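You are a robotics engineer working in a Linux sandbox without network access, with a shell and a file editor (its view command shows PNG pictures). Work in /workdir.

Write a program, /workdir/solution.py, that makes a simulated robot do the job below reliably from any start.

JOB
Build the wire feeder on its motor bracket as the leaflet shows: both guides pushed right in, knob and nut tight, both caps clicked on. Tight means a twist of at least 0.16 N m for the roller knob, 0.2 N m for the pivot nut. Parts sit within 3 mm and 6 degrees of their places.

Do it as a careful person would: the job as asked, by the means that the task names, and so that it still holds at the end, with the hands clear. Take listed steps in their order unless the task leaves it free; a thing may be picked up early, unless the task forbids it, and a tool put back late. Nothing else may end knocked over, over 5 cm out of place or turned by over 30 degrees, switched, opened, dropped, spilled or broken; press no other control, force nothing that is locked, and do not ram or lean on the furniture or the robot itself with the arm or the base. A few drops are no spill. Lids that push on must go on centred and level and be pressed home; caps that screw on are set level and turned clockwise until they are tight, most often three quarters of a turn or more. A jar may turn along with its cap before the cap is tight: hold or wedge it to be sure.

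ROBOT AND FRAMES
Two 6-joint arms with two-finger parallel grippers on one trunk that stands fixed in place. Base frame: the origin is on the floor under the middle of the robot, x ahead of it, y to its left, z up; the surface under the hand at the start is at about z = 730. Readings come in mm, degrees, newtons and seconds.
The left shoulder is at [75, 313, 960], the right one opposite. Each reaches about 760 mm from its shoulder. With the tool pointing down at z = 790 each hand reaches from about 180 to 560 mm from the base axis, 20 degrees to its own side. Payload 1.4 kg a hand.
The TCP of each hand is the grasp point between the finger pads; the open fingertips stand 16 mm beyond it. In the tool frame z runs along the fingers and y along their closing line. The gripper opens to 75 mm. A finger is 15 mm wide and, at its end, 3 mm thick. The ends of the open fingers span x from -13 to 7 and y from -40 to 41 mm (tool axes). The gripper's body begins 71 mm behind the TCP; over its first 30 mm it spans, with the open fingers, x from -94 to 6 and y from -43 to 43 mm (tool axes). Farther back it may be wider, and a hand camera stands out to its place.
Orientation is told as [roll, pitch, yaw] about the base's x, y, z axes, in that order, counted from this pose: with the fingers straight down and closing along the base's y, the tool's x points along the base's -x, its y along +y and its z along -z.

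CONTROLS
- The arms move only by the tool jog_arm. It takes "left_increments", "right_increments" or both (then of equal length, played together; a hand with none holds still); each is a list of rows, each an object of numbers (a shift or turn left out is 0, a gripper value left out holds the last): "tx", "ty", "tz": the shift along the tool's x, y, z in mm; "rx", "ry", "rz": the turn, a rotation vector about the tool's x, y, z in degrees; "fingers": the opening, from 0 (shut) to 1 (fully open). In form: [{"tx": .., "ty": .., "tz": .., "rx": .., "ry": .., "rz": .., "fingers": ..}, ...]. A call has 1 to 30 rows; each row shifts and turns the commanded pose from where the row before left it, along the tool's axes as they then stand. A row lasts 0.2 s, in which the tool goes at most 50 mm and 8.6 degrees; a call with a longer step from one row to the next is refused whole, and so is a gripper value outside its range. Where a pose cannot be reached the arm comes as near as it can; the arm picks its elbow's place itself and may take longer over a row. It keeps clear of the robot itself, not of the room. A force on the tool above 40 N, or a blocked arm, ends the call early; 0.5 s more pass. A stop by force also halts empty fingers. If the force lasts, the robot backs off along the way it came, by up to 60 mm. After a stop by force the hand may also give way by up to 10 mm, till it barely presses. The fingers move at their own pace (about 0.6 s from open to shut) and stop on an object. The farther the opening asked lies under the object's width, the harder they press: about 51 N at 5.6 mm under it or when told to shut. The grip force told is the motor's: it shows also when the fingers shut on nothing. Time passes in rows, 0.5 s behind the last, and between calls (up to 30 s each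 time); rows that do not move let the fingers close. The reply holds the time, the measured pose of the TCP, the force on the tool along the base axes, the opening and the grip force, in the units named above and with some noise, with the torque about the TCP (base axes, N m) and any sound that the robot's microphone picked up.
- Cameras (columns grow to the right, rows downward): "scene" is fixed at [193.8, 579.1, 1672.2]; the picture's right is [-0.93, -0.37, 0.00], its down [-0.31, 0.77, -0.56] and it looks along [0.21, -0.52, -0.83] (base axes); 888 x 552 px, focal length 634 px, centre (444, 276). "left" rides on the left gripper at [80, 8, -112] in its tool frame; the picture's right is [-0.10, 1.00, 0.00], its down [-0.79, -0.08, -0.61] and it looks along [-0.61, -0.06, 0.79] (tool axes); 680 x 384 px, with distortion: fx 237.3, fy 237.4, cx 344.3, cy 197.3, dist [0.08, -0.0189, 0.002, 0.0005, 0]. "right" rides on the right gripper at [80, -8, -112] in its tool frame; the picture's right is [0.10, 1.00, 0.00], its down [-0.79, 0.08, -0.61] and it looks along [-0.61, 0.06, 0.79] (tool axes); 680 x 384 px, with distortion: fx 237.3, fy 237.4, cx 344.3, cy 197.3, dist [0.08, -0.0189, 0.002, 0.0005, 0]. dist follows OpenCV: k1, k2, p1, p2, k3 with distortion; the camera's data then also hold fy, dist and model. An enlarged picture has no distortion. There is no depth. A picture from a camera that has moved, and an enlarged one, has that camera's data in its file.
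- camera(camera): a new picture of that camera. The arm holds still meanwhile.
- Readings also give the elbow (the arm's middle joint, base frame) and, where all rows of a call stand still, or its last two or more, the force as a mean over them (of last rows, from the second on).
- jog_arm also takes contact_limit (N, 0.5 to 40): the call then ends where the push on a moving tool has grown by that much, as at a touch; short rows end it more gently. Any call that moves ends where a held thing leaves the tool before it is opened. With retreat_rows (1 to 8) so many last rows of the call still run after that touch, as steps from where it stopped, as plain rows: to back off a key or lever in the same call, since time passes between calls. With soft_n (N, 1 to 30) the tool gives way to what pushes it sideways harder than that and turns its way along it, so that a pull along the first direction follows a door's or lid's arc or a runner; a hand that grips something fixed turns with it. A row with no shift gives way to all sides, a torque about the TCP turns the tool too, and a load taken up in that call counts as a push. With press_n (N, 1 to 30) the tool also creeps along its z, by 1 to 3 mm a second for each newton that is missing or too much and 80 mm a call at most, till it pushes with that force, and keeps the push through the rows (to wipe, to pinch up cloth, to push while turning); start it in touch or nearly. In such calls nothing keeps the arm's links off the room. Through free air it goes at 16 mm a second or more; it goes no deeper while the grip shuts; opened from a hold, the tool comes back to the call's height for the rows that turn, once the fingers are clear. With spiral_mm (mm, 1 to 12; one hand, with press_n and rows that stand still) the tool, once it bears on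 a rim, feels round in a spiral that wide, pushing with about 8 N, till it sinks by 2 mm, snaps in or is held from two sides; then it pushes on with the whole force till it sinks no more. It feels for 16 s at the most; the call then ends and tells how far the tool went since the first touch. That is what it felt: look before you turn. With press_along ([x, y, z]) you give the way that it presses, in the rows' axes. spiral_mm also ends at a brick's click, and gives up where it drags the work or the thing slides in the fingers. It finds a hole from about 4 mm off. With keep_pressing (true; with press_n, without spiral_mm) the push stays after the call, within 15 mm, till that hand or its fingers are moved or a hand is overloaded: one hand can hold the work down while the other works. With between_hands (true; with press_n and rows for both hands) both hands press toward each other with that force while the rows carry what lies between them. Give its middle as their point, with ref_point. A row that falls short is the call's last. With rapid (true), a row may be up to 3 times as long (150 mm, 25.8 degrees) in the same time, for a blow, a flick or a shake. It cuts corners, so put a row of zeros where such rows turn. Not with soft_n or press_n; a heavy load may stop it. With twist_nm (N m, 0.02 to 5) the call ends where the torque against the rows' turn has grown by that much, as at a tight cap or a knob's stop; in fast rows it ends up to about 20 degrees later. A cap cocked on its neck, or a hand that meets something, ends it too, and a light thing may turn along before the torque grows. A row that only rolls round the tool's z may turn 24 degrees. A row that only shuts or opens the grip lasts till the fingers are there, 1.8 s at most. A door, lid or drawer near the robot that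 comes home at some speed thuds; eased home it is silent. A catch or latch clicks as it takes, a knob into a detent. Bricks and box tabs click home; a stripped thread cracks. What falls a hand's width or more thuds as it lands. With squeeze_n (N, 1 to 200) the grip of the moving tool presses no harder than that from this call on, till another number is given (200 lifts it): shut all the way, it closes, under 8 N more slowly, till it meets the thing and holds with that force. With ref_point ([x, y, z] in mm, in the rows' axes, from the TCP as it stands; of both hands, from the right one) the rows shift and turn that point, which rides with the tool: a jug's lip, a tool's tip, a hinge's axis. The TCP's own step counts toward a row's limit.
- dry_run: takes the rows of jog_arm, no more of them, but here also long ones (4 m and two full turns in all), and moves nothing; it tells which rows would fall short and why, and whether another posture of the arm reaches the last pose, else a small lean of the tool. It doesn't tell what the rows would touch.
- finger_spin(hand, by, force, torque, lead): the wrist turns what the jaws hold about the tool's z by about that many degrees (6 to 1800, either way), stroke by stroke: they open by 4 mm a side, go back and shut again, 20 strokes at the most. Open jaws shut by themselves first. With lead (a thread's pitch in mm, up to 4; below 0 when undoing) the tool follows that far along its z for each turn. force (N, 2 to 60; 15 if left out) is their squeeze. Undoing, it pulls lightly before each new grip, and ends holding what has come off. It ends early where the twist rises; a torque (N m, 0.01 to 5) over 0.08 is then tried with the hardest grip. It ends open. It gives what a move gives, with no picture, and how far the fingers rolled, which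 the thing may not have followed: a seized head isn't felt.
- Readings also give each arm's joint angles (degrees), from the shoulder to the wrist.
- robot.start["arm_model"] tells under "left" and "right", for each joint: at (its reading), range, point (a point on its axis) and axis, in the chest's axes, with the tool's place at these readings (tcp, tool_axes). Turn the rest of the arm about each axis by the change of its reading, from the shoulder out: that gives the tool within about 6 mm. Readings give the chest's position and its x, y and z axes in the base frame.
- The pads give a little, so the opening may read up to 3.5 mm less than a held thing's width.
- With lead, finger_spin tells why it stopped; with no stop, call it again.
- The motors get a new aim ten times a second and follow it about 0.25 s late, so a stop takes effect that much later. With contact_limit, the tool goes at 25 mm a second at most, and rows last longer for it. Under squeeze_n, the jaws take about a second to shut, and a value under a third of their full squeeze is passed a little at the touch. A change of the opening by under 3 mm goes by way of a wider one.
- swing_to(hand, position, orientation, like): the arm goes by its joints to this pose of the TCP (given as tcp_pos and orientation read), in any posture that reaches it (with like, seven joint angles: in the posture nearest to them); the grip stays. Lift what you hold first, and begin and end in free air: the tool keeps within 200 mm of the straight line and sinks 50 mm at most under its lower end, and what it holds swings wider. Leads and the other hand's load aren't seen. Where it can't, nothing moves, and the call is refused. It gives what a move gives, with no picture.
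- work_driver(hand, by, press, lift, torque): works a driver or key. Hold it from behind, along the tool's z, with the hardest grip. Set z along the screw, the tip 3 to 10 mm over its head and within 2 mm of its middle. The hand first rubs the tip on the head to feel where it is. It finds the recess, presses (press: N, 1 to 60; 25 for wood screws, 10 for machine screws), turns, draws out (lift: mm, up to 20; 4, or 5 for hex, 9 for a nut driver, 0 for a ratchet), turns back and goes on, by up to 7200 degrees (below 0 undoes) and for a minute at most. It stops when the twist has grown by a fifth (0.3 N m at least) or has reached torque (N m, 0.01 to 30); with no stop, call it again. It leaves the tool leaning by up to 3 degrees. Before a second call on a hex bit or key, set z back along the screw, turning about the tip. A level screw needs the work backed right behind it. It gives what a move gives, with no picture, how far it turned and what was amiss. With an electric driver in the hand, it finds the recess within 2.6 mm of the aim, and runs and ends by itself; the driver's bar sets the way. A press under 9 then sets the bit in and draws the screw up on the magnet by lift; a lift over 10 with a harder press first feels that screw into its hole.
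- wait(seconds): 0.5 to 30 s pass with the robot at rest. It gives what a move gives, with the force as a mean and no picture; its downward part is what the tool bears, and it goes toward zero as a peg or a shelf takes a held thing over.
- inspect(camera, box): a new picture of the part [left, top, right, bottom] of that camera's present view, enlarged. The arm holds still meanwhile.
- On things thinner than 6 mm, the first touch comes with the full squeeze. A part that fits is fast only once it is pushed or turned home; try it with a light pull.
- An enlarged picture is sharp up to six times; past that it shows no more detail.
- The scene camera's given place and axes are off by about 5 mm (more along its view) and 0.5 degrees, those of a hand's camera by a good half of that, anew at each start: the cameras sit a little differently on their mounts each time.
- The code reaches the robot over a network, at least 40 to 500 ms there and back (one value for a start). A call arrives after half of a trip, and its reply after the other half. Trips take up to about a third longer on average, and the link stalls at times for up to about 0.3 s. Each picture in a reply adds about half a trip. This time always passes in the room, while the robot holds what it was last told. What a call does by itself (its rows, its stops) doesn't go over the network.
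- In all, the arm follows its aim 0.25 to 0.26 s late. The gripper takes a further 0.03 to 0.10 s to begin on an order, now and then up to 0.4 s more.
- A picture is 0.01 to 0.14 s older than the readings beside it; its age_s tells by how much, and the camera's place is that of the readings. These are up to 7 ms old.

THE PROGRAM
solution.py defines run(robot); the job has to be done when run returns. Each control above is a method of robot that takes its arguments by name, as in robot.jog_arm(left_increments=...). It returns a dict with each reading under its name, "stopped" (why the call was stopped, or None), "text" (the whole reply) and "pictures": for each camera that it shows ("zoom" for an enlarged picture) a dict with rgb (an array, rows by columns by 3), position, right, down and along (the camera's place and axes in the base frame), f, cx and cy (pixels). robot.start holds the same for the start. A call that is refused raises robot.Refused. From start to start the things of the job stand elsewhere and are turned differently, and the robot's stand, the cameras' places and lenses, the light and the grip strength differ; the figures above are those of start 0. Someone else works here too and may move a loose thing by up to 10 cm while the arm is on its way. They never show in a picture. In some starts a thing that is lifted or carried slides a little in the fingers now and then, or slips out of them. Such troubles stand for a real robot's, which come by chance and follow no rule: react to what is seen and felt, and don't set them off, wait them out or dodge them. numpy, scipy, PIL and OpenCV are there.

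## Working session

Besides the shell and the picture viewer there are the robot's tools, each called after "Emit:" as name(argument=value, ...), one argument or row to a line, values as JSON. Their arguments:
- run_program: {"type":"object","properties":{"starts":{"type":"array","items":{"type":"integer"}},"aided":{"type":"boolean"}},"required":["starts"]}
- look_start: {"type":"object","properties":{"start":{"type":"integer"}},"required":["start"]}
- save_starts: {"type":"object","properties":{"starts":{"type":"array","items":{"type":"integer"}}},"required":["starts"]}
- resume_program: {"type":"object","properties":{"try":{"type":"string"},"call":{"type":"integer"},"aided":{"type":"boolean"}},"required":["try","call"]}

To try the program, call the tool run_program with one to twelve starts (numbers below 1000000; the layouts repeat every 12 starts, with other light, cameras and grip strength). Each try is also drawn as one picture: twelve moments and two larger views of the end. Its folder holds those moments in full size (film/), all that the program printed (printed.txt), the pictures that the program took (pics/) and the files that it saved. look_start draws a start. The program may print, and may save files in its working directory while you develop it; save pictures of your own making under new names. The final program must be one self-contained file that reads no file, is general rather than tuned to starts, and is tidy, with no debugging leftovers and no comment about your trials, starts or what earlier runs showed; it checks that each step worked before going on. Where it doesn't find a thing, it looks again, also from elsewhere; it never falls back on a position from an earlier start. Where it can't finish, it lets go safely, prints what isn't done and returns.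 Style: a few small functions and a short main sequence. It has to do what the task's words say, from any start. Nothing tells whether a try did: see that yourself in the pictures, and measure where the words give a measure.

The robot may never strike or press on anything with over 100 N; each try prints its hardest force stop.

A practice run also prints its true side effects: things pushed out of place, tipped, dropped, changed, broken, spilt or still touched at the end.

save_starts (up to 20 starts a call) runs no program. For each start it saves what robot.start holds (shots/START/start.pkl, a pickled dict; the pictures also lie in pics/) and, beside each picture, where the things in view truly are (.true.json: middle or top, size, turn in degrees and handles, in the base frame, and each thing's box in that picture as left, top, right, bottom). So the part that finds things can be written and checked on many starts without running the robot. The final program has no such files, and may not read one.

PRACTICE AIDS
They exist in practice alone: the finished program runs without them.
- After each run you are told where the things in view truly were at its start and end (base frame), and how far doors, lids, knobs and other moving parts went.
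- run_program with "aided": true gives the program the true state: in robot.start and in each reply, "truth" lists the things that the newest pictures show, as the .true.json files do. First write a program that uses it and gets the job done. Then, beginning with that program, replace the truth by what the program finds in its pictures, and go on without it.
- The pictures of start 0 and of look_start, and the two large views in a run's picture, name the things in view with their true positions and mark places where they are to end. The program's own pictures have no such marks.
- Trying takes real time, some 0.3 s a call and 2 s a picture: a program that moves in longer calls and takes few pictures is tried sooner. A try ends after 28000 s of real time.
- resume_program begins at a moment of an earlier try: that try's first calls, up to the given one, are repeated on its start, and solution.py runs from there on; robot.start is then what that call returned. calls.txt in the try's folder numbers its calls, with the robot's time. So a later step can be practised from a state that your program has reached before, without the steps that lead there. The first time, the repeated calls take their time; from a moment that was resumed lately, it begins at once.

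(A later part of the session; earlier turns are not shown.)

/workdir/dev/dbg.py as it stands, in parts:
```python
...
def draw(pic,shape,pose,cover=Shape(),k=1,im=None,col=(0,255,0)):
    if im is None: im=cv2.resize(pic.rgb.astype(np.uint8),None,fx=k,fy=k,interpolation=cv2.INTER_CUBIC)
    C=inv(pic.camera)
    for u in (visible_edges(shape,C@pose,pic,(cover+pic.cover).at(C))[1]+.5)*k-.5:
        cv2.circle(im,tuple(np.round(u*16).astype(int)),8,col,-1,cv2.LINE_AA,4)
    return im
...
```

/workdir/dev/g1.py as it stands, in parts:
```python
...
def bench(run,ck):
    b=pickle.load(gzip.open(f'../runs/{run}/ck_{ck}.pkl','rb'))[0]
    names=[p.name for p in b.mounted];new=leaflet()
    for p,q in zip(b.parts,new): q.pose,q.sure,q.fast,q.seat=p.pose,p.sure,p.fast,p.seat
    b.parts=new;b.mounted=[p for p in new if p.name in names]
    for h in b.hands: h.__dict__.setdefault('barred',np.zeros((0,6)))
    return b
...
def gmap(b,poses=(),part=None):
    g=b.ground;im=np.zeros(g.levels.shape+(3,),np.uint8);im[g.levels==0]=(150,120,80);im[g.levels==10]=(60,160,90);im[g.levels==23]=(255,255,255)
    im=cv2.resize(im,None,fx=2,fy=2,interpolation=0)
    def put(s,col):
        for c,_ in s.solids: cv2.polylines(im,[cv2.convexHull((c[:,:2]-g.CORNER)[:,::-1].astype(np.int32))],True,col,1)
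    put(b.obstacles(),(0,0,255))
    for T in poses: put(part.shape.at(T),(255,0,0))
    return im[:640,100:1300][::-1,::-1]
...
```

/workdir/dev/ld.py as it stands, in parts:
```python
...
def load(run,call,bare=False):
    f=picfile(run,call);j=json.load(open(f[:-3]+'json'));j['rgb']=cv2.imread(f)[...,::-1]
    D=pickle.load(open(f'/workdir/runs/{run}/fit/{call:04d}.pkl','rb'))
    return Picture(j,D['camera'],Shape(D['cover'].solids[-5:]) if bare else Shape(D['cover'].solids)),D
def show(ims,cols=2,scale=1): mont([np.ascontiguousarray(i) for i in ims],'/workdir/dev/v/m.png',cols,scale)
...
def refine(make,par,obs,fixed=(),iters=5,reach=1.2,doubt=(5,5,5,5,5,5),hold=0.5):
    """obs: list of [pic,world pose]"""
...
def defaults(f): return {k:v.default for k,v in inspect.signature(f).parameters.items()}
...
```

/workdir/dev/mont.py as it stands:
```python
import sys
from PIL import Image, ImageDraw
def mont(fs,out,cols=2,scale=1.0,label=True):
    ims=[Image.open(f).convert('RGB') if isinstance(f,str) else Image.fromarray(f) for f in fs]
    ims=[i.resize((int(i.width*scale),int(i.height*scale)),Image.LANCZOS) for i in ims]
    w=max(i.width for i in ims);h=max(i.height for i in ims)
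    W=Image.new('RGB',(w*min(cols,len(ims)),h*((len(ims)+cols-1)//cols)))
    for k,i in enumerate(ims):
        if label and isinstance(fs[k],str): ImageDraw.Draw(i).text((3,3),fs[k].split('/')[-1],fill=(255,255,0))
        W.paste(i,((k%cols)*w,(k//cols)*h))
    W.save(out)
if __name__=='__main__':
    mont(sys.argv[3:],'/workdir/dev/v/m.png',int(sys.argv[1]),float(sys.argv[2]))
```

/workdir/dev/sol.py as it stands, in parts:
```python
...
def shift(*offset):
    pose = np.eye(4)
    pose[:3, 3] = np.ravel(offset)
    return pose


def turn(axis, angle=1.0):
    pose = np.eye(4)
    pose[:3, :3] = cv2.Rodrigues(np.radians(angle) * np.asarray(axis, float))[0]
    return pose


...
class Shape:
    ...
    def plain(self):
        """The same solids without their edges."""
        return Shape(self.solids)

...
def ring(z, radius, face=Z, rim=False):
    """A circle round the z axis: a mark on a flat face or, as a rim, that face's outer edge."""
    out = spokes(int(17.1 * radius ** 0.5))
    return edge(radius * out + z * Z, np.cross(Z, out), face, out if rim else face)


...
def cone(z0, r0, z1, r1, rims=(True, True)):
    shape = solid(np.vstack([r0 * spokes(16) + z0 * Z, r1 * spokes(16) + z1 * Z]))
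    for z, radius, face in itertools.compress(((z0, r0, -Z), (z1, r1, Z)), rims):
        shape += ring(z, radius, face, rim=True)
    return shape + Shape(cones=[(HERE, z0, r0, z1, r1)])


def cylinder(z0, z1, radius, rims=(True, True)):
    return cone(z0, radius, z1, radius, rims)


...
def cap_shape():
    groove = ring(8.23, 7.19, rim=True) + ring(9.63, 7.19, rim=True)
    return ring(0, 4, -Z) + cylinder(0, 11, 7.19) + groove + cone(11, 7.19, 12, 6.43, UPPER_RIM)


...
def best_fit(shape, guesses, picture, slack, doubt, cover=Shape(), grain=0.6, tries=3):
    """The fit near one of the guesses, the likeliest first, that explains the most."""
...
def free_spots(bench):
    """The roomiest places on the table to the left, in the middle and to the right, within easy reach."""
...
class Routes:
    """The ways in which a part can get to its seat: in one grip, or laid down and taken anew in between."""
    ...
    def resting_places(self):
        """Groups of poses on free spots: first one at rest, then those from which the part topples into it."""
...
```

```bash
cd /workdir/dev; cat build.py; cat dbg.py; cat main1.py main2.py; cat ld.py g1.py
```

```text
import glob,sys
src='\n\n'.join(open(f).read().rstrip('\n')+'\n' for f in sorted(glob.glob('/workdir/dev/src/*.py')))
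open('/workdir/dev/sol.py','w').write(src)
"""dev harness: logging, overlays, checkpoints"""
import os;os.environ["OPENBLAS_NUM_THREADS"]="1"
import sys,pickle,time,glob,json,importlib.util,shutil,gzip
import numpy as np,cv2
cv2.setNumThreads(1)
np.set_printoptions(precision=2,suppress=True,linewidth=200)
import sol
from sol import *
import tr
S=dict(calls=0,time=0,out=None)
def log(*a):
    if S['out'] is None: S['out']=open('o.txt','w')
    print(f"[{S['calls']}]",*[f'{x:.2f}' if isinstance(x,(float,np.floating)) else x for x in a],file=S['out'],flush=True)
sol.log=log
class Rob:
    def __init__(s,r): s.r=r;s.start=r.start;s.Refused=r.Refused
    def __getattr__(s,n):
        if n.startswith('_') or n=='r': raise AttributeError(n)
        def f(**k):
            S['calls']+=1;r=getattr(s.r,n)(**k);S['time']=r.get('time',S['time'])
            if n=='jog_arm' and extra(r): log('SAID',extra(r))
            return r
        return f
    def __getstate__(s): return {}
def draw(pic,shape,pose,cover=Shape(),k=1,im=None,col=(0,255,0)):
    if im is None: im=cv2.resize(pic.rgb.astype(np.uint8),None,fx=k,fy=k,interpolation=cv2.INTER_CUBIC)
    C=inv(pic.camera)
    for u in (visible_edges(shape,C@pose,pic,(cover+pic.cover).at(C))[1]+.5)*k-.5:
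        cv2.circle(im,tuple(np.round(u*16).astype(int)),8,col,-1,cv2.LINE_AA,4)
    return im
def spy():
    orig=sol.best_fit;os.makedirs('fit',exist_ok=True)
    def best_fit(shape,guesses,picture,slack,doubt,cover=Shape(),*a,**k):
        T,q,e=orig(shape,guesses,picture,slack,doubt,cover,*a,**k)
        n=f"fit/{S['calls']:04d}"
        if q*e>S.get(n,-1):
            S[n]=q*e;im=draw(picture,shape,T,cover);cv2.putText(im,f'{q:.2f} {e:.0f}',(5,35),0,.6,(255,255,0),1);cv2.imwrite(n+'.jpg',im[...,::-1])
            pickle.dump(dict(guesses=np.array(guesses)[:12],camera=picture.camera,focal=picture.focal,centre=picture.centre,slack=slack,doubt=doubt,T=T,q=q,cover=(cover+picture.cover).plain()),open(n+'.pkl','wb'))
        return T,q,e
    sol.best_fit=best_fit
    jog=sol.Hand.jog;J=open('jog.txt','w')
    def j(s,rows,**o):
        a=s.motors
        try: return jog(s,rows,**o)
        finally: print(json.dumps([S['calls'],s.name,S['time'],len(rows),*[np.round(x,3).tolist() for x in(a,s.ordered,s.motors)],s.opening,s.reply[s.name+'_force'],s.reply[s.name+'_torque'],extra(s.reply)]),file=J,flush=True)
    sol.Hand.jog=j
def extra(r): return [l for l in r['text'].split('\n') if 'out of reach' in l or not l.startswith(('time','left','right','chest','stops so'))]
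def start_no(): return int(os.getcwd().split('start')[-1].split('_')[0])
def checkpoint(tag,*state):
    if not isinstance(state[0],Bench): return
    pickle.dump(state,gzip.open(f"ck_{S['calls']}.pkl",'wb',1));log('CHECKPOINT',tag,'t',S['time'],'cpu',time.process_time())
sol.checkpoint=checkpoint
sol.print=lambda *a:None if a[0].startswith("Trouble") else (log(*a),print(*a))
def restore(robot,run,call,ck=None):
    old=pickle.load(gzip.open(f'/workdir/runs/{run}/ck_{ck or call}.pkl','rb'));S['calls']=call;b=old[0]
    b.bare_bracket=bracket_shape();names=[p.name for p in b.mounted];new=leaflet()
    for p,q in zip(b.parts,new):
        q.pose,q.sure,q.fast,q.tried=p.pose,p.sure,p.fast,getattr(p,'tried',[])
        if hasattr(p,'home'): q.seat=p.seat@inv(p.home)@q.home
    b.parts=new;b.mounted=[p for p in new if p.name in names]
    for h in b.hands:
        h.robot=robot;h.note(robot.start);h.__dict__.setdefault('barred',np.zeros((0,6)))
        for l in open(f'/workdir/runs/{run}/jog.txt'):
            j=json.loads(l)
            if j[0]<=call and j[1]==h.name: h.ordered=np.array(j[5])
    return b
def truth(robot,hand,*names):
    T={t['name']:t for t in robot.camera(camera=hand.name)['truth']}
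    return [(n,T[n]['centre'],T[n]['yaw']) for n in names if n in T]
def true_pose(part,t):
    W=shift(t['centre'])@turn(Z,t['yaw']);c=part.shape.corners();c=(c.max(0)+c.min(0))/2
    if 'guide' in part.name: return W@turn(Z,0 if 'outlet' in part.name else 180)@turn(Y,-84)@shift(-c)
    if part.name=='tension lever': return W@turn(Z,90)@turn(Y,-4)@shift(-c)
    return W@shift(-c)
def cheat(bench):
    T=tr.truth(start_no()%12);t=T['feed motor bracket'];bench.bracket=shift(*t['centre'][:2],730)@turn(Z,t['yaw'])
    for p in bench.parts: p.pose=true_pose(p,T[p.name])
def guarded(f):
    def run(robot):
        import traceback
        spy()
        try: f(Rob(robot))
        except Exception: log(traceback.format_exc()[-1500:])
        log('END t',S['time'],'cpu',time.process_time())
    return run
import sys; sys.path.insert(0,'/workdir/dev')
from dbg import *
run=guarded(sol.run)
import sys; sys.path.insert(0,'/workdir/dev')
from dbg import *
def go(robot):
    C=[c for c in json.load(open('/workdir/dev/resume.json')) if c[0].endswith(f'start{start_no()}')]
    def when(c): return max(j[2] for j in map(json.loads,open(f'/workdir/runs/{c[0]}/jog.txt')) if j[0]<=c[1])
    run,call,ck,first,last=min(C,key=lambda c:abs(when(c)-robot.start['time']))
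    b=restore(robot,run,call,ck)
    for p in (b.parts+b.parts[:2])[first:last+1]:
        log('RESULT',p.name,mount(b,p))
    persist(park,b.busy)
run=guarded(go)
from dbg import *
from mont import mont
sol.log=lambda *a:print(*[f'{x:.2f}' if isinstance(x,(float,np.floating)) else x for x in a])
def picfile(run,call):
    d=f'/workdir/runs/{run}'
    calls=[int(l.split()[0]) for l in open(d+'/calls.txt') if 'inspect' in l]
    fs=sorted(glob.glob(d+'/pics/*zoom.png'),key=lambda f:int(f.split('/')[-1].split('_')[0]))
    return fs[calls.index(call)-len(calls)]
def load(run,call,bare=False):
    f=picfile(run,call);j=json.load(open(f[:-3]+'json'));j['rgb']=cv2.imread(f)[...,::-1]
    D=pickle.load(open(f'/workdir/runs/{run}/fit/{call:04d}.pkl','rb'))
    return Picture(j,D['camera'],Shape(D['cover'].solids[-5:]) if bare else Shape(D['cover'].solids)),D
def show(ims,cols=2,scale=1): mont([np.ascontiguousarray(i) for i in ims],'/workdir/dev/v/m.png',cols,scale)
PARTS={p.name:p for p in leaflet()}
def refine(make,par,obs,fixed=(),iters=5,reach=1.2,doubt=(5,5,5,5,5,5),hold=0.5):
    """obs: list of [pic,world pose]"""
    keys=[k for k in par if k not in fixed]
    for it in range(iters):
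        sp=reach*(0.3**(it/max(1,iters-1)))
        S=make(**par);SS=[make(**{**par,k:par[k]+1e-4}) for k in keys]
        H=np.eye(len(keys))*hold;g=np.zeros(len(keys));res=[];keep=[]
        for o in obs:
            pic=o[0];C=inv(pic.camera);pose=C@o[1];eye=inv(pose)[:3,3];P,Tn=S.outline(eye);D=[]
            for s in SS:
                Q=s.outline(eye)[0];D.append((Q-P)/1e-4 if Q.shape==P.shape else P*0)
            D=np.array(D);D[:,np.abs(D).max((0,2))>5]=0
            f=~S.hides(P,eye)&~pic.cover.at(C).hides(carry(pose,P),np.zeros(3))&pic.shows(pic.project(carry(pose,P)))
            if f.sum()<10: continue
            px=pic.project(carry(pose,P[f]));al=unit(pic.project(carry(pose,P[f]+.1*Tn[f]))-px)
            e=EdgeSearch(pic,(P[f],px,al[:,::-1]*[1,-1]),pose,sp*2);gaps,w,J=e.match(pose,sp*.6)
            J=np.c_[J,np.einsum('ni,kni->nk',J[:,:3],D[:,f])]
            A=(J.T*w)@J;A[:6,:6]+=np.diag(.05/np.square(o[2] if len(o)>2 else doubt));b=(J.T*w)@gaps;res.append((np.sqrt((w*gaps**2).sum()/w.sum()),np.minimum(2*w,1).mean()))
            Ai=inv(A[:6,:6]);H+=A[6:,6:]-A[6:,:6]@Ai@A[:6,6:];g+=b[6:]-A[6:,:6]@Ai@b[:6];keep.append((o,Ai,A[:6,6:],b[:6]))
        d=np.linalg.solve(H,g)
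        for o,Ai,C,b in keep: o[1]=o[1]@from_step(Ai@(b-C@d))
        for k,v in zip(keys,d): par[k]+=v
    print('rms,q',np.mean(res,0),' '.join(f'{k}={v:.2f}' for k,v in par.items()))
    return par
import re,inspect
def lines(run): return [(int(m[1]),m[2]) for l in open(f'/workdir/runs/{run}/o.txt') if (m:=re.match(r'\[(\d+)\] (.*)',l))]
def defaults(f): return {k:v.default for k,v in inspect.signature(f).parameters.items()}
BR=bracket_shape()
def pairs(runs,name,hmax):
    """(picture, seat pose, fitted pose) while the part is on its post"""
    out=[]
    for r in runs:
        cur=b=None
        for c,l in lines(r):
            if l.startswith('CHECKPOINT'): cur=[k for k in PARTS if k in l][0]
            if l.startswith('bracket'): b=c
            if cur and name in cur and (l.startswith('seated') or l.startswith('off ') and float(l.split(']')[1].split()[0])<hmax):
                try: p,D=load(r,b);p2,D2=load(r,b+1)
                except Exception: continue
                T,q=best_fit(BR,[D['T']],p,2,(3,)*6)
                out.append((p2,T@PARTS[cur].seat,D2['T'],r,b+1,l.startswith('seated')))
    return out
from ld import *
def bench(run,ck):
    b=pickle.load(gzip.open(f'../runs/{run}/ck_{ck}.pkl','rb'))[0]
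    names=[p.name for p in b.mounted];new=leaflet()
    for p,q in zip(b.parts,new): q.pose,q.sure,q.fast,q.seat=p.pose,p.sure,p.fast,p.seat
    b.parts=new;b.mounted=[p for p in new if p.name in names]
    for h in b.hands: h.__dict__.setdefault('barred',np.zeros((0,6)))
    return b
def first_ck(run,name): return ([c for c,l in lines(run) if l.startswith('CHECKPOINT '+name)] or [None])[0]
def gmap(b,poses=(),part=None):
    g=b.ground;im=np.zeros(g.levels.shape+(3,),np.uint8);im[g.levels==0]=(150,120,80);im[g.levels==10]=(60,160,90);im[g.levels==23]=(255,255,255)
    im=cv2.resize(im,None,fx=2,fy=2,interpolation=0)
    def put(s,col):
        for c,_ in s.solids: cv2.polylines(im,[cv2.convexHull((c[:,:2]-g.CORNER)[:,::-1].astype(np.int32))],True,col,1)
    put(b.obstacles(),(0,0,255))
    for T in poses: put(part.shape.at(T),(255,0,0))
    return im[:640,100:1300][::-1,::-1]
if __name__=='__main__':
  ims=[]
  for run in ('037_start38','037_start47','037_start36','037_start46'):
    b=bench(run,first_ck(run,'tension'));p=b.parts[8];R=Routes(b,p);G=[g[0] for g in R.resting_places()];print(len(G),list(free_spots(b)));ims.append(gmap(b,G,p))
    print(R.direct.min(2).round(0))
  show(ims,2,.7)
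```

```bash
cd /workdir/dev; ./rg 041_start64 800 925 | cut -c1-220 | head -150
```

```text
[800] held bearing cap [-1.66 -0.04 20.57] [ 0.01 -0.01 0. -0.01 -0.03 0. ] 0.72 47.59
[800] off [-0.27 -0.13] 7.41 [-0.07 0.06 0.04] [3.4, 1.4, 10.8]
[803] held bearing cap [-1.67 -0.04 20.58] [ 0.01 0. -0.01 0. -0.03 -0. ] 0.74 48.77
[803] off [-0.03 0.09] 7.35 [ 0.03 0.03 -0.17] [-0.3, 0.3, 11.1]
[806] held bearing cap [-1.7 -0.04 20.64] [ 0.02 -0. -0.06 0. -0.01 -0. ] 0.74 49.96
[806] off [0.43 0.17] 8.39 [-0.03 0.08 0.28] [-0.7, -0.4, -1.5]
[809] held bearing cap [-1.71 -0.04 20.66] [ 0. 0.01 -0.03 -0. 0.04 0. ] 0.74 48.84
[809] off [0.04 0.64] 7.80 [0.01 0.09 0.01] [2.4, 0.7, 4.5]
[812] held bearing cap [-1.7 -0.04 20.62] [-0. -0. 0.04 0.03 -0.03 -0. ] 0.74 49.60
[812] off [-0.26 0.54] 7.60 [ 0.08 0.19 -0.27] [1.5, -0.2, 8.2]
[815] held bearing cap [-1.65 -0.03 20.54] [-0.04 0.01 0.08 0.05 -0.01 -0. ] 0.72 46.71
[815] off [-0.95 0.04] 7.71 [-0.02 0.28 0.07] [0.3, -0.9, 9.4]
[818] held bearing cap [-1.67 -0.03 20.56] [ 0.02 -0.01 -0.02 -0.01 -0. 0. ] 0.74 48.89
[818] off [-1.2 -0.23] 7.44 [-0.04 0.33 0.12] [0.1, -0.9, 11.8]
[821] held bearing cap [-1.7 -0.04 20.63] [ 0.02 -0.01 -0.07 0.01 -0.03 -0. ] 0.72 47.75
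[821] off [-2.06 -1.37] 8.65 [-0.3 0.1 -0.27] [1.8, -0.4, -2.1]
[824] held bearing cap [-1.67 -0.02 20.57] [-0.02 0.01 0.06 0.02 0.02 -0. ] 0.74 48.95
[824] off [-2.17 -1.35] 8.06 [-0.24 0.19 0.15] [-1.0, 0.1, 3.2]
[827] held bearing cap [-1.68 -0.02 20.59] [ 0.01 0.01 -0.02 0.03 -0. -0. ] 0.74 48.26
[827] off [-1.08 -0.76] 7.71 [-0.08 0.13 0.2 ] [-1.7, 0.5, 5.3]
[830] held bearing cap [-1.72 -0.02 20.64] [ 0.03 -0.01 -0.06 -0.03 -0.02 0. ] 0.73 47.78
[830] off [0.38 0.19] 7.38 [-0. -0.02 -0.05] [-1.2, 1.1, 8.9]
[833] held bearing cap [-1.41 0.06 22.37] [-0.6 0.09 -1.65 -0.2 11.82 0.01] 0.70 48.01
[833] off [0.51 0.44] 5.65 [-8.44 8.2 -0.19] [-0.9, 0.7, 10.3]
[836] held bearing cap [-1.88 0.08 23.18] [ 0.5 0.02 -0.8 -0.25 0.09 -0. ] 0.65 42.78
[836] off [1.37 1.44] 5.11 [-0.22 0.87 0.25] [4.2, 1.4, 3.2]
[839] held bearing cap [-2.01 0.09 23.46] [ 0.15 0.02 -0.27 -0.18 0.21 -0. ] 0.67 44.11
[839] off [0.48 1.18] 4.64 [-0.27 0.53 0.11] [0.2, -0.6, 7.4]
[842] held bearing cap [-1.77 0.01 23.01] [-0.26 -0.08 0.45 -0.13 -0.01 -0. ] 0.70 46.34
[842] off [-1.83 -0.76] 4.45 [-0.6 0.43 0.36] [-1.8, -0.3, 9.1]
[845] held bearing cap [-1.86 0.04 23.15] [ 0.09 0.03 -0.14 -0.13 -0.02 -0. ] 0.70 46.83
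[845] off [-1.14 0.01] 4.23 [-0.52 0.2 -0.08] [0.0, 1.8, 12.1]
[846] press 6
[847] press 9
[848] press 12
[849] press 15
[850] press 18
[851] press 21
[852] press 24
[853] press 27
[855] held bearing cap [-1.98 0. 23.26] [ 0.13 -0.03 -0.1 -0.04 -0.44 -0. ] 0.71 48.34
[855] off [-4.31 -3.33] 2.92 [ 0.1 -1.23 0.48] [-0.6, -0.7, 25.1]
[858] CHECKPOINT bearing cap t 1200.80 cpu 125.20
[860] seated bearing cap [-3.07 0.25 -2.24 -0.19 0.04 -0. ] 0.47
[864] seated bearing cap [-1.07 -2.93 -1.05 -0.06 -0.23 -0. ] 0.41
[868] seated bearing cap [-0.06 0. -0.22 -0.28 -0.32 -0. ] 0.39
[873] seated bearing cap [ 0.68 -3.08 -2.93 0.24 0.1 0. ] 0.39
[877] blob [180.86 -54.83 744. ] [('bearing cap', 0.02)]
[878] blob [ 605.81 -229.08 744. ] [('bearing cap', 0.09)]
[882] blob [ 186.37 -158.41 744. ] [('bearing cap', 0.01)]
[886] blob [ 185.53 -162.78 744. ] [('bearing cap', 0.0)]
[891] blob [ 184.24 -100.41 744. ] [('bearing cap', 0.0)]
[892] blob [605.4 -72.75 744. ] [('bearing cap', 0.1)]
[908] blob [286.33 -4.58 744. ] [('bearing cap', 0.11)]
[909] blob [341.58 -0.44 744. ] [('bearing cap', 0.0)]
[913] blob [342.28 0.71 744. ] [('bearing cap', 0.12)]
[917] TROUBLE the bearing cap is not to be found
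[917] CHECKPOINT bearing cap t 1290.90 cpu 133.94
[922] seated bearing cap [ 0.1 -0.07 -0.42 -0.03 -0.03 -0. ] 0.36
```

```bash
cd /workdir/dev; ./rg 041_start64 690 800 bracket | cut -c1-200 | grep -v swing | head -110
```

```text
[690] tighten 0.01 0.05 23.70 -1.28
[691] tighten 0.01 0.08 23.70 -1.32
[692] tighten 0.01 0.09 23.70 -1.63
[693] tighten -0.02 0.08 23.70 -1.67
[694] tighten -0.01 0.10 23.70 -1.52
[695] tighten 0.01 0.08 23.70 -1.64
[696] tighten -0.01 0.09 23.70 -1.23
[697] tighten -0.01 0.05 23.70 -1.37
[698] tighten -0.04 0.10 23.70 -1.35
[699] tighten -0.04 0.09 23.70 -1.32
[700] tighten -0.00 0.08 23.70 -1.47
[706] seated pivot nut [-0.09 -0.16 -0.24 -0.05 0.06 0. ] 0.80
[707] at grip [-0.58 -0.02 0.84 -0.06 -0.12 -0.05]
[709] tighten 0.06 0.10 23.40 -0.65
[710] tighten 0.07 0.11 23.40 -0.68
[711] tighten 0.12 0.16 23.40 -0.63
[712] tighten 0.20 0.27 23.40 -0.68
[713] tighten 0.28 0.36 23.40 -0.53
[714] tighten 0.44 0.45 23.40 -0.54
[715] tighten 0.55 0.62 23.40 -0.66
[718] CHECKPOINT pivot nut t 1031.10 cpu 84.45
[720] seated pivot nut [-0.17 0.01 -0.27 0.29 0.2 0. ] 0.87
[720] CHECKPOINT pressure bearing t 1031.10 cpu 84.93
[720] plan pressure bearing 18.10 direct 18.10 here 2.90 1 spin 165 tilt 15.00 5 hold 0
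[723] loose pressure bearing [ 497.67 -477.64 736.99] [ 0.1 -0.46 0.88] moved [-0.92 0.79 0.24] 0.87
[723] plan pressure bearing 15.53 direct 15.53 here 3.80 1 spin 165 tilt 15.00 5 hold 0
[725] near [-0.06 0.11 0.34] 0.93
[727] at grip [-0.06 0.28 -0.09 0.22 0.08 0.05]
[728] closed 24.40 51.10
[730] held pressure bearing [-1.64 -0.06 19.4 ] [ 0.02 -0.06 -0.03 0.03 -0.14 -0. ] 0.89 260.57
[730] seat cost 4.34
[733] held pressure bearing [-1.62 -0.06 19.36] [-0.01 0. 0.05 0. 0.01 -0. ] 0.94 291.22
[733] off [-2.09 2.46] 31.19 [0.69 0.53 0.34] [0.6, -0.8, 1.6]
[736] held pressure bearing [-1.62 -0.05 19.36] [ 0. 0. -0. 0.02 -0.01 -0. ] 0.94 291.49
[736] off [-0.43 0.22] 20.20 [0.17 0.01 0.25] [0.5, 0.0, 1.8]
[739] held pressure bearing [-1.62 -0.06 19.35] [-0. -0. 0.01 -0.02 -0.01 0. ] 0.91 278.78
[739] off [-0.1 -0.39] 15.39 [0.24 0.09 0.08] [-0.3, 0.5, 1.0]
[742] held pressure bearing [-1.63 -0.06 19.36] [ 0.01 -0. -0.01 -0.03 -0.04 0. ] 0.92 278.60
[742] off [ 0.06 -0.15] 9.81 [-0.07 -0.23 0.03] [-1.3, -0.5, 0.6]
[745] held pressure bearing [-2.03 -0.05 19.71] [ 0.3 0.01 -0.44 -0.11 -1.19 -0. ] 0.93 260.07
[745] off [ 0.07 -0.05] 3.87 [ 1.39 -0.13 -0.06] [-2.1, -0.5, 0.8]
[748] held pressure bearing [-2.18 -0.06 19.84] [ 0.1 -0.01 -0.16 -0.07 -0.44 -0.01] 0.91 237.70
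[748] off [ 0.14 -0.02] -0.72 [ 1.23 -0.35 0.19] [-4.9, -2.6, 1.0]
[751] held pressure bearing [-2.32 -0.06 19.97] [ 0.1 -0. -0.16 -0.08 -0.39 -0.02] 0.89 232.67
[751] off [0.08 0.07] -0.77 [ 1.04 -0.59 0.23] [-4.8, -2.1, 1.4]
[754] CHECKPOINT pressure bearing t 1073.90 cpu 90.56
[756] seated pressure bearing [ 0.12 -0.39 -0.42 0.31 0.06 -0. ] 0.91
[756] CHECKPOINT bearing cap t 1073.90 cpu 91.15
[756] plan bearing cap 49.40 direct inf here 2.97 1 spin 60 tilt -150.00 0 hold 0
[760] loose bearing cap [ 465.3 -500.83 734.47] [-0. 0.04 1. ] moved [-2.33 -2.4 -8.8 ] 0.95
[760] plan bearing cap 4.10 direct 4.10 here 1.82 1 spin 150 tilt 7.50 3 hold 0
[762] near [ 0.58 0.95 -1.92] 0.73
[764] at grip [ 0.46 0.04 -0.86 0.12 0.16 0.12]
[765] closed 12.80 51.00
[767] held bearing cap [-1.38 -0.05 20.21] [-0.09 -0.05 -0.41 0.05 -0.53 0. ] 0.65 33.75
[767] seat cost 2.78
[770] held bearing cap [-1.59 -0.04 20.54] [ 0.15 0.01 -0.36 -0.04 -0.24 -0. ] 0.73 47.55
[770] off [ 2.97 -0.67] 17.27 [ 0.04 -0.76 -0.24] [0.7, -0.3, 1.7]
[773] held bearing cap [-1.66 -0.03 20.65] [ 0.06 0.01 -0.13 -0.02 0.01 0. ] 0.72 47.47
[773] off [-0.61 -1.35] 8.88 [-0.23 -0.22 0.54] [-0.6, 0.1, 1.8]
[776] held bearing cap [-1.61 -0.03 20.57] [-0.04 -0. 0.1 0. -0. -0. ] 0.72 47.67
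[776] off [-1.28 -1.45] 8.11 [-0.22 -0.08 0.31] [0.7, 0.5, 4.3]
[779] held bearing cap [-1.62 -0.03 20.57] [ 0. 0. -0. 0.02 -0.06 -0. ] 0.73 47.99
[779] off [-1.42 -1.15] 7.82 [-0.1 0.05 0.26] [0.0, 0.6, 8.1]
[782] held bearing cap [-1.63 -0.03 20.57] [ 0.01 0. -0.01 -0.01 -0.04 -0. ] 0.73 48.52
[782] off [-1.04 -0.66] 7.77 [-0.06 -0.04 0.18] [0.8, 1.2, 9.3]
[785] held bearing cap [-1.66 -0.03 20.62] [ 0.03 -0.01 -0.05 -0.05 -0.04 0. ] 0.72 47.20
[785] off [-0.39 -0.16] 7.43 [ 0.01 -0.06 -0.11] [-0.1, 1.6, 11.5]
[788] held bearing cap [-1.66 -0.03 20.61] [ 0. -0. 0.01 0.02 -0.03 -0. ] 0.73 47.17
[788] off [-0.13 -2.14] 8.97 [-0.46 -0.06 0.14] [3.0, 1.1, -1.4]
[791] held bearing cap [-1.68 -0.04 20.63] [ 0.01 -0. -0.02 -0.01 0.04 0. ] 0.73 47.64
[791] off [-0.03 -0.64] 7.66 [-0.15 -0.05 0.28] [-2.5, -1.0, 3.6]
[794] held bearing cap [-1.67 -0.04 20.59] [-0. -0. 0.04 -0.01 -0.09 -0. ] 0.72 46.73
[794] off [-0.43 -0.56] 7.76 [-0.11 -0.04 0.1 ] [-0.7, -0.8, 4.8]
[797] held bearing cap [-1.65 -0.03 20.57] [-0.01 0.01 0.02 0.01 -0.01 -0. ] 0.73 48.33
[797] off [-0.36 -0.37] 7.68 [-0.12 0.07 0.1 ] [-1.1, -0.5, 7.1]
[800] held bearing cap [-1.66 -0.04 20.57] [ 0.01 -0.01 0. -0.01 -0.03 0. ] 0.72 47.59
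[800] off [-0.27 -0.13] 7.41 [-0.07 0.06 0.04] [3.4, 1.4, 10.8]
```

```bash
cd /workdir/dev; ls ../runs/041_start64/fit | grep jpg | awk -F. '$1>=755 && $1<=775' | tr '\n' ' '; python3 - <<'E'
from ld import *
r='041_start64'
ims=[]
for c in (760,762,767,770,776,833):
    p,D=load(r,c)
    ims.append(p.rgb.astype(np.uint8))
show(ims,2,1)
E
```

```text
0755.jpg 0756.jpg 0760.jpg 0762.jpg 0767.jpg 0769.jpg 0770.jpg 0772.jpg 0773.jpg 0775.jpg 
```

View /workdir/dev/v/m.png

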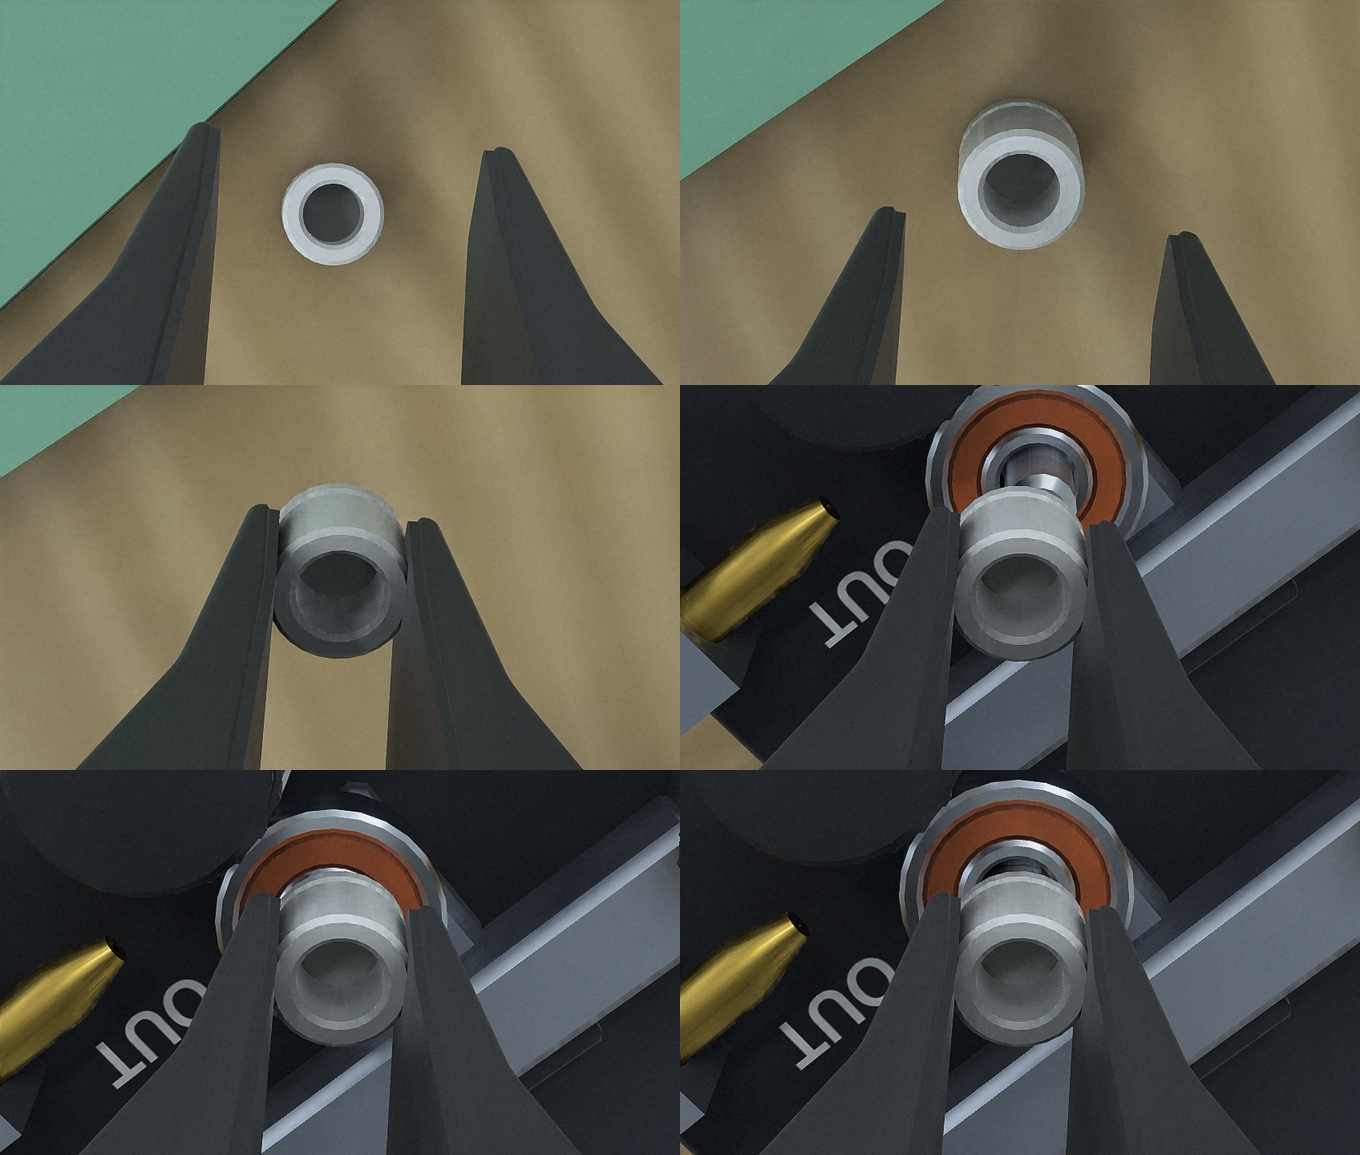

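```bash
cd /workdir/dev; cat > c1.py <<'E'
from ld import *
r='041_start64'
def cap(r0=6.4,zc=0.8,h0=4.8,h1=4.15,zh=0.7,g0=8.23,g1=9.63):
    groove = ring(g0, 7.19, rim=True) + ring(g1, 7.19, rim=True)
    hole=ring(0,h0,-Z)+ring(zh,h1,-Z)
    return hole+cone(0,r0,zc,7.19,LOWER_RIM).plain().at(shift(0,0,50))*0 if 0 else hole+ring(0,r0,-Z,rim=True)+cylinder(zc, 11, 7.19) + groove + cone(11, 7.19, 12, 6.43, UPPER_RIM)
obs=[];ims=[]
F=shift(0,0,12)@turn(X,180)
for c in (760,762,767,770,776):
    p,D=load(r,c)
    T,q,e=best_fit(cap(),[D['T']@F],p,3,(4,4,4,5,5,.001));print(c,q,e,best_fit(cap(),[D['T']],p,3,(4,4,4,5,5,.001))[1:],best_fit(cap_shape(),[D['T']],p,3,(4,4,4,5,5,.001))[1:],best_fit(cap_shape(),[D['T']@F],p,3,(4,4,4,5,5,.001))[1:])
    obs.append([p,T])
par=refine(cap,defaults(cap),obs)
for p,T in obs: ims.append(draw(p,cap(**par),T,k=2)[100:620,400:960])
show(ims,3,1)
E
python3 c1.py
```

```text
760 0.87318018697672 121.22853858966317 (np.float64(0.9388683576716415), np.float64(69.58262223035706)) (np.float64(0.9388683576716415), np.float64(69.58262223035706)) (np.float64(0.8678999830144377), np.float64(59.506780060800445))
762 0.8399399372568198 111.94704241569083 (np.float64(0.730753922538623), np.float64(46.583827710341545)) (np.float64(0.7317003439843869), np.float64(46.45777675413857)) (np.float64(0.798922220842027), np.float64(55.483248049194415))
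767 0.6733851781253627 65.04278557637728 (np.float64(0.6396670337206414), np.float64(34.33722420790039)) (np.float64(0.6234309381457145), np.float64(32.446410266660514)) (np.float64(0.6426965985830717), np.float64(32.02392093113063))
770 0.8120880225373576 85.3512913056122 (np.float64(0.6999828231692646), np.float64(43.61010194257743)) (np.float64(0.7106482300884084), np.float64(44.666074433308815)) (np.float64(0.7004606426417125), np.float64(35.28044365787869))
776 0.8233891126536219 87.41626863324959 (np.float64(0.7162791272045701), np.float64(45.82911969353738)) (np.float64(0.7099123961178156), np.float64(45.560046245348275)) (np.float64(0.7013264127264703), np.float64(35.39468133782093))
rms,q [0.1  0.87] r0=6.77 zc=1.04 h0=4.76 h1=4.34 zh=1.03 g0=8.73 g1=11.01
```

View /workdir/dev/v/m.png

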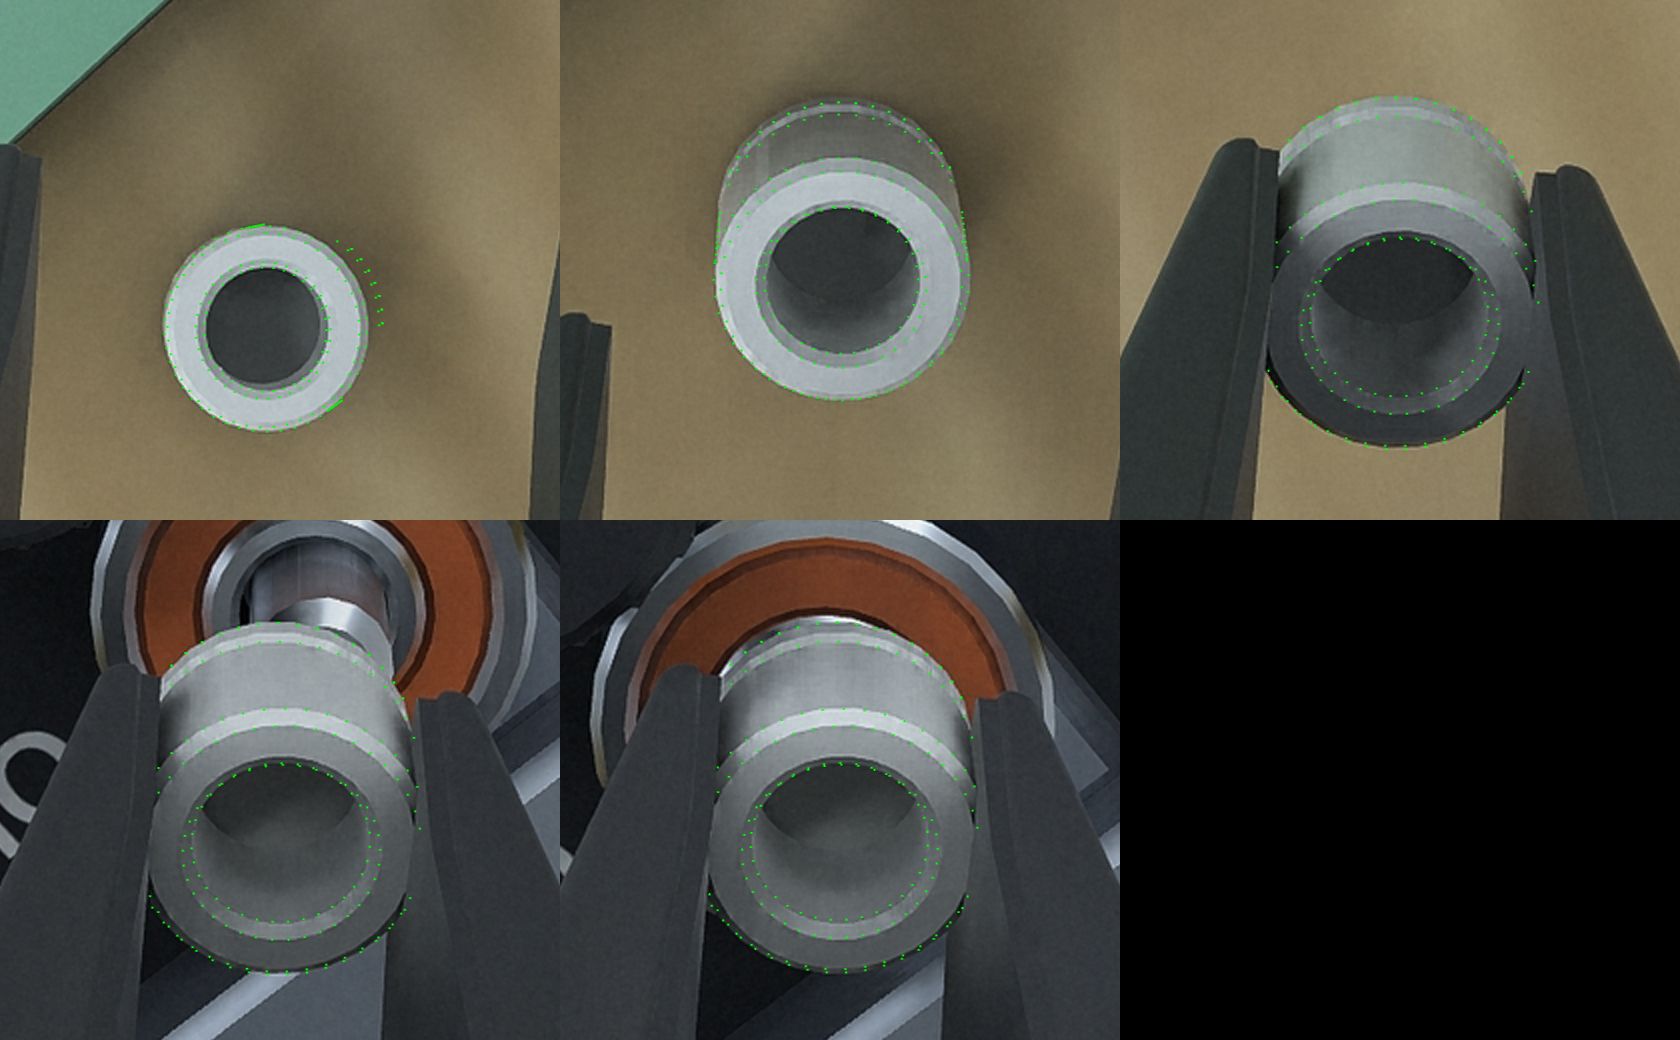

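```bash
cd /workdir/dev; ./rg 041_start67 780 830 | cut -c1-200 | grep -v -e swing -e tighten | head -70; grep -h "pressure bearing" ../runs/040_start55/o.txt | cut -c1-200 | head -30
```

```text
[786] seated pivot nut [-0.13 -0.02 -0.18 -0.01 -0.3 -0. ] 0.74
[787] at grip [-1.85 -0.1 -1.77 0.08 0.03 -0.04]
[788] at grip [ 0.59 0.22 0.86 0.18 -0.47 0.14]
[802] CHECKPOINT pivot nut t 1001.80 cpu 117.10
[804] seated pivot nut [-0.04 0.04 0.09 -0.18 0.27 -0. ] 0.71
[804] CHECKPOINT pressure bearing t 1001.80 cpu 117.72
[804] plan pressure bearing inf direct inf here 9.49 0 spin 0 tilt -180.00 0 hold 0
[804] TROUBLE neither hand can take the pressure bearing as it lies
[804] CHECKPOINT pressure bearing t 1001.80 cpu 129.49
[809] blob [ 582.98 -199.85 744. ] [('pressure bearing', 0.85)]
[809] plan pressure bearing inf direct inf here 9.58 0 spin 0 tilt -180.00 0 hold 0
[809] TROUBLE neither hand can take the pressure bearing as it lies
[809] CHECKPOINT pressure bearing t 1024.30 cpu 141.81
[813] blob [ 583.16 -199.16 744. ] [('pressure bearing', 0.85)]
[813] plan pressure bearing inf direct inf here 9.58 0 spin 0 tilt -180.00 0 hold 0
[813] TROUBLE neither hand can take the pressure bearing as it lies
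[813] CHECKPOINT pressure bearing t 1039.00 cpu 154.53
[817] blob [ 583.37 -198.94 744. ] [('pressure bearing', 0.85)]
[817] plan pressure bearing inf direct inf here 9.65 0 spin 0 tilt -180.00 0 hold 0
[817] TROUBLE neither hand can take the pressure bearing as it lies
[817] CHECKPOINT pressure bearing t 1054.10 cpu 167.35
[821] blob [ 583.22 -199.38 744. ] [('pressure bearing', 0.84)]
[821] plan pressure bearing inf direct inf here 9.62 0 spin 0 tilt -180.00 0 hold 0
[821] TROUBLE neither hand can take the pressure bearing as it lies
[821] CHECKPOINT pressure bearing t 1069.30 cpu 180.39
[825] blob [ 583.18 -198.66 744. ] [('pressure bearing', 0.85)]
[825] plan pressure bearing inf direct inf here 9.62 0 spin 0 tilt -180.00 0 hold 0
[825] TROUBLE neither hand can take the pressure bearing as it lies
[825] CHECKPOINT pressure bearing t 1084.70 cpu 193.23
[829] blob [ 582.92 -199.4 744. ] [('pressure bearing', 0.85)]
[829] plan pressure bearing inf direct inf here 9.58 0 spin 0 tilt -180.00 0 hold 0
[829] TROUBLE neither hand can take the pressure bearing as it lies
[829] CHECKPOINT pressure bearing t 1100.00 cpu 205.59
[830] Not done: pressure bearing, bearing cap, tension lever, lever cap.
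[830] END t 1115.70 cpu 205.61
[35] blob [ 258.37 -113.48  744.  ] [('pressure bearing', 0.12)]
[57] blob [ 583.14 -202.62  744.  ] [('pressure bearing', 0.76)]
[802] CHECKPOINT pressure bearing t 1087.80 cpu 114.60
[802] plan pressure bearing 46.60 direct inf here 9.37 1 spin 0 tilt -30.00 5 hold 0
[806] loose pressure bearing [ 591.22 -196.02  728.27] [0. 0. 1.] moved [0.88 5.11 2.09] 0.89
[806] plan pressure bearing 43.42 direct inf here 6.20 1 spin 345 tilt -30.00 5 hold 0
[813] held pressure bearing [ 3.83  0.03 19.03] [-0.67  0.03 -0.16 -0.14  0.25 -0.01] 0.88 188.67
[818] CHECKPOINT pressure bearing t 1130.40 cpu 128.69
[822] blob [358.84 -97.09 744.  ] [('pressure bearing', 0.73)]
[822] plan pressure bearing 22.79 direct 22.79 here 8.15 1 spin 0 tilt -15.00 5 hold 0
[825] loose pressure bearing [363.41 -94.76 729.07] [ 0.01 -0.    1.  ] moved [1.66 1.   1.16] 0.86
[825] plan pressure bearing 19.34 direct 19.34 here 4.78 1 spin 15 tilt -15.00 5 hold 0
[832] held pressure bearing [ 2.    0.01 18.43] [-0.63  0.01  0.31 -0.12  0.23  0.01] 0.94 261.95
[835] held pressure bearing [ 1.91  0.01 18.54] [ 0.12 -0.   -0.08 -0.04 -0.17 -0.  ] 0.92 250.61
[838] held pressure bearing [ 2.01 -0.   18.41] [-0.13 -0.01  0.1  -0.03  0.13  0.02] 0.94 257.21
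[841] held pressure bearing [ 1.99  0.   18.44] [ 0.03  0.01 -0.03  0.02  0.01  0.02] 0.92 232.38
[844] held pressure bearing [ 1.69  0.03 18.85] [ 0.4   0.03 -0.32  0.09 -0.34 -0.01] 0.92 207.92
[847] held pressure bearing [ 1.79  0.04 18.69] [-0.15  0.01  0.13  0.08  0.17  0.  ] 0.91 179.00
[850] held pressure bearing [ 1.66  0.05 18.89] [ 0.19  0.01 -0.16  0.02 -0.21  0.  ] 0.93 152.80
[853] held pressure bearing [ 1.74  0.04 18.77] [-0.11 -0.01  0.09 -0.05  0.11  0.  ] 0.92 133.47
[856] held pressure bearing [ 1.82  0.04 18.63] [-0.12  0.01  0.12  0.02 -0.08 -0.  ] 0.91 93.77
[859] held pressure bearing [ 1.81  0.04 18.68] [ 0.03 -0.01 -0.04 -0.   -0.   -0.  ] 0.90 93.58
[862] CHECKPOINT pressure bearing t 1176.30 cpu 135.96
[864] seated pressure bearing [ 0.29  0.08 -0.57  0.15 -0.    0.  ] 0.86
```

```bash
cd /workdir/dev; cat > c2.py <<'E'
from g1 import *
ims=[]
for run,ck in (('041_start67',809),('040_start55',802)):
    b=bench(run,ck);p=b.parts[6];R=Routes(b,p);print(p.pose)
    G=[g[0] for g in R.resting_places()];print(len(G),list(free_spots(b)));ims.append(gmap(b,G,p))
    print('direct',R.direct.reshape(2,48,6).min(-1).round(0)[:,16:34])
    print('price',R.prices[0].reshape(48,6).min(-1).round(0)[16:34])
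    print('dp',(R.direct+R.prices[:1]).reshape(2,48,6).min(-1).round(0)[:,16:34])
    poses,rem,onw=R.stopovers
    print(rem.round(0))
    print(b.bracket, p.seat)
show(ims,1,.8)
E
python3 c2.py
```

```text
[[   0.62   -0.78    0.01  590.46]
 [   0.78    0.62    0.01 -198.27]
 [  -0.01    0.      1.    727.07]
 [   0.      0.      0.      1.  ]]
36 [array([288., 200., 730.]), array([356.,  -8., 730.]), array([350., -94., 730.])]
direct [[inf inf inf inf inf inf inf inf inf inf inf inf inf inf inf inf inf inf]
 [inf inf inf inf inf 12. inf inf inf inf inf inf inf inf inf inf inf inf]]
price [1. 1. 1. 1. 1. 2. 2. 2. 1. 2. 2. 2. 2. 1. 1. 1. 1. 1.]
dp [[inf inf inf inf inf inf inf inf inf inf inf inf inf inf inf inf inf inf]
 [inf inf inf inf inf inf inf inf inf inf inf inf inf inf inf inf inf inf]]
[inf inf inf inf inf inf inf inf inf inf inf inf inf inf inf inf inf inf inf inf inf inf inf inf inf inf inf inf inf inf inf inf inf inf inf inf inf inf inf inf inf inf inf inf inf inf inf inf inf
 inf inf inf inf inf inf inf inf inf inf inf inf inf inf inf inf inf inf inf inf inf inf inf inf inf inf inf inf inf inf inf inf inf inf inf inf inf inf inf inf inf inf inf inf inf inf inf inf inf
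 inf inf inf inf inf inf inf inf inf inf inf]
[[  0.18   0.98   0.   509.88]
 [ -0.98   0.18   0.   -22.05]
 [  0.    -0.     1.   731.49]
 [  0.     0.     0.     1.  ]] [[ 1.   -0.01  0.   -0.39]
 [ 0.01  1.    0.   -6.31]
 [-0.   -0.    1.   73.05]
 [ 0.    0.    0.    1.  ]]
[[   1.      0.      0.01  590.34]
 [  -0.      1.      0.   -201.13]
 [  -0.01   -0.      1.    726.18]
 [   0.      0.      0.      1.  ]]
36 [array([290., 200., 730.]), array([354.,   0., 730.]), array([362., -92., 730.])]
direct [[inf inf inf inf inf 16. inf inf inf inf inf inf inf inf inf inf inf inf]
 [inf inf inf inf inf 12. 15. inf inf inf inf inf inf inf inf inf inf inf]]
price [1. 1. 1. 1. 1. 2. 2. 2. 1. 2. 2. 2. 2. 1. 1. 1. 1. 1.]
dp [[inf inf inf inf inf inf inf inf inf inf inf inf inf inf inf inf inf inf]
 [inf inf inf inf inf inf 22. inf inf inf inf inf inf inf inf inf inf inf]]
[61. 59. 59. 59. 59. 59. 59. 59. 59. 59. 59. 59. 59. 59. 59. 59. 59. 59. 59. 59. 59. 59. 59. 59. 59. 59. 59. 59. 59. 59. 59. 59. 59. 59. 59. 59. 59. 37. 37. 37. 37. 37. 37. 37. 37. 37. 37. 37. 37.
 37. 37. 37. 37. 37. 37. 37. 37. 37. 37. 37. 37. 37. 37. 37. 37. 37. 37. 37. 37. 37. 37. 37. 37. 37. 37. 37. 37. 37. 37. 37. 37. 37. 37. 37. 37. 37. 37. 37. 37. 37. 37. 37. 37. 37. 37. 37. 37. 37.
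 37. 37. 37. 37. 37. 37. 37. 37. 37. 37. 37.]
[[  0.17   0.99   0.   509.15]
 [ -0.99   0.17  -0.   -21.28]
 [ -0.    -0.     1.   730.9 ]
 [  0.     0.     0.     1.  ]] [[ 1.    0.    0.   -0.65]
 [-0.    1.   -0.   -6.96]
 [-0.    0.    1.   73.09]
 [ 0.    0.    0.    1.  ]]
```

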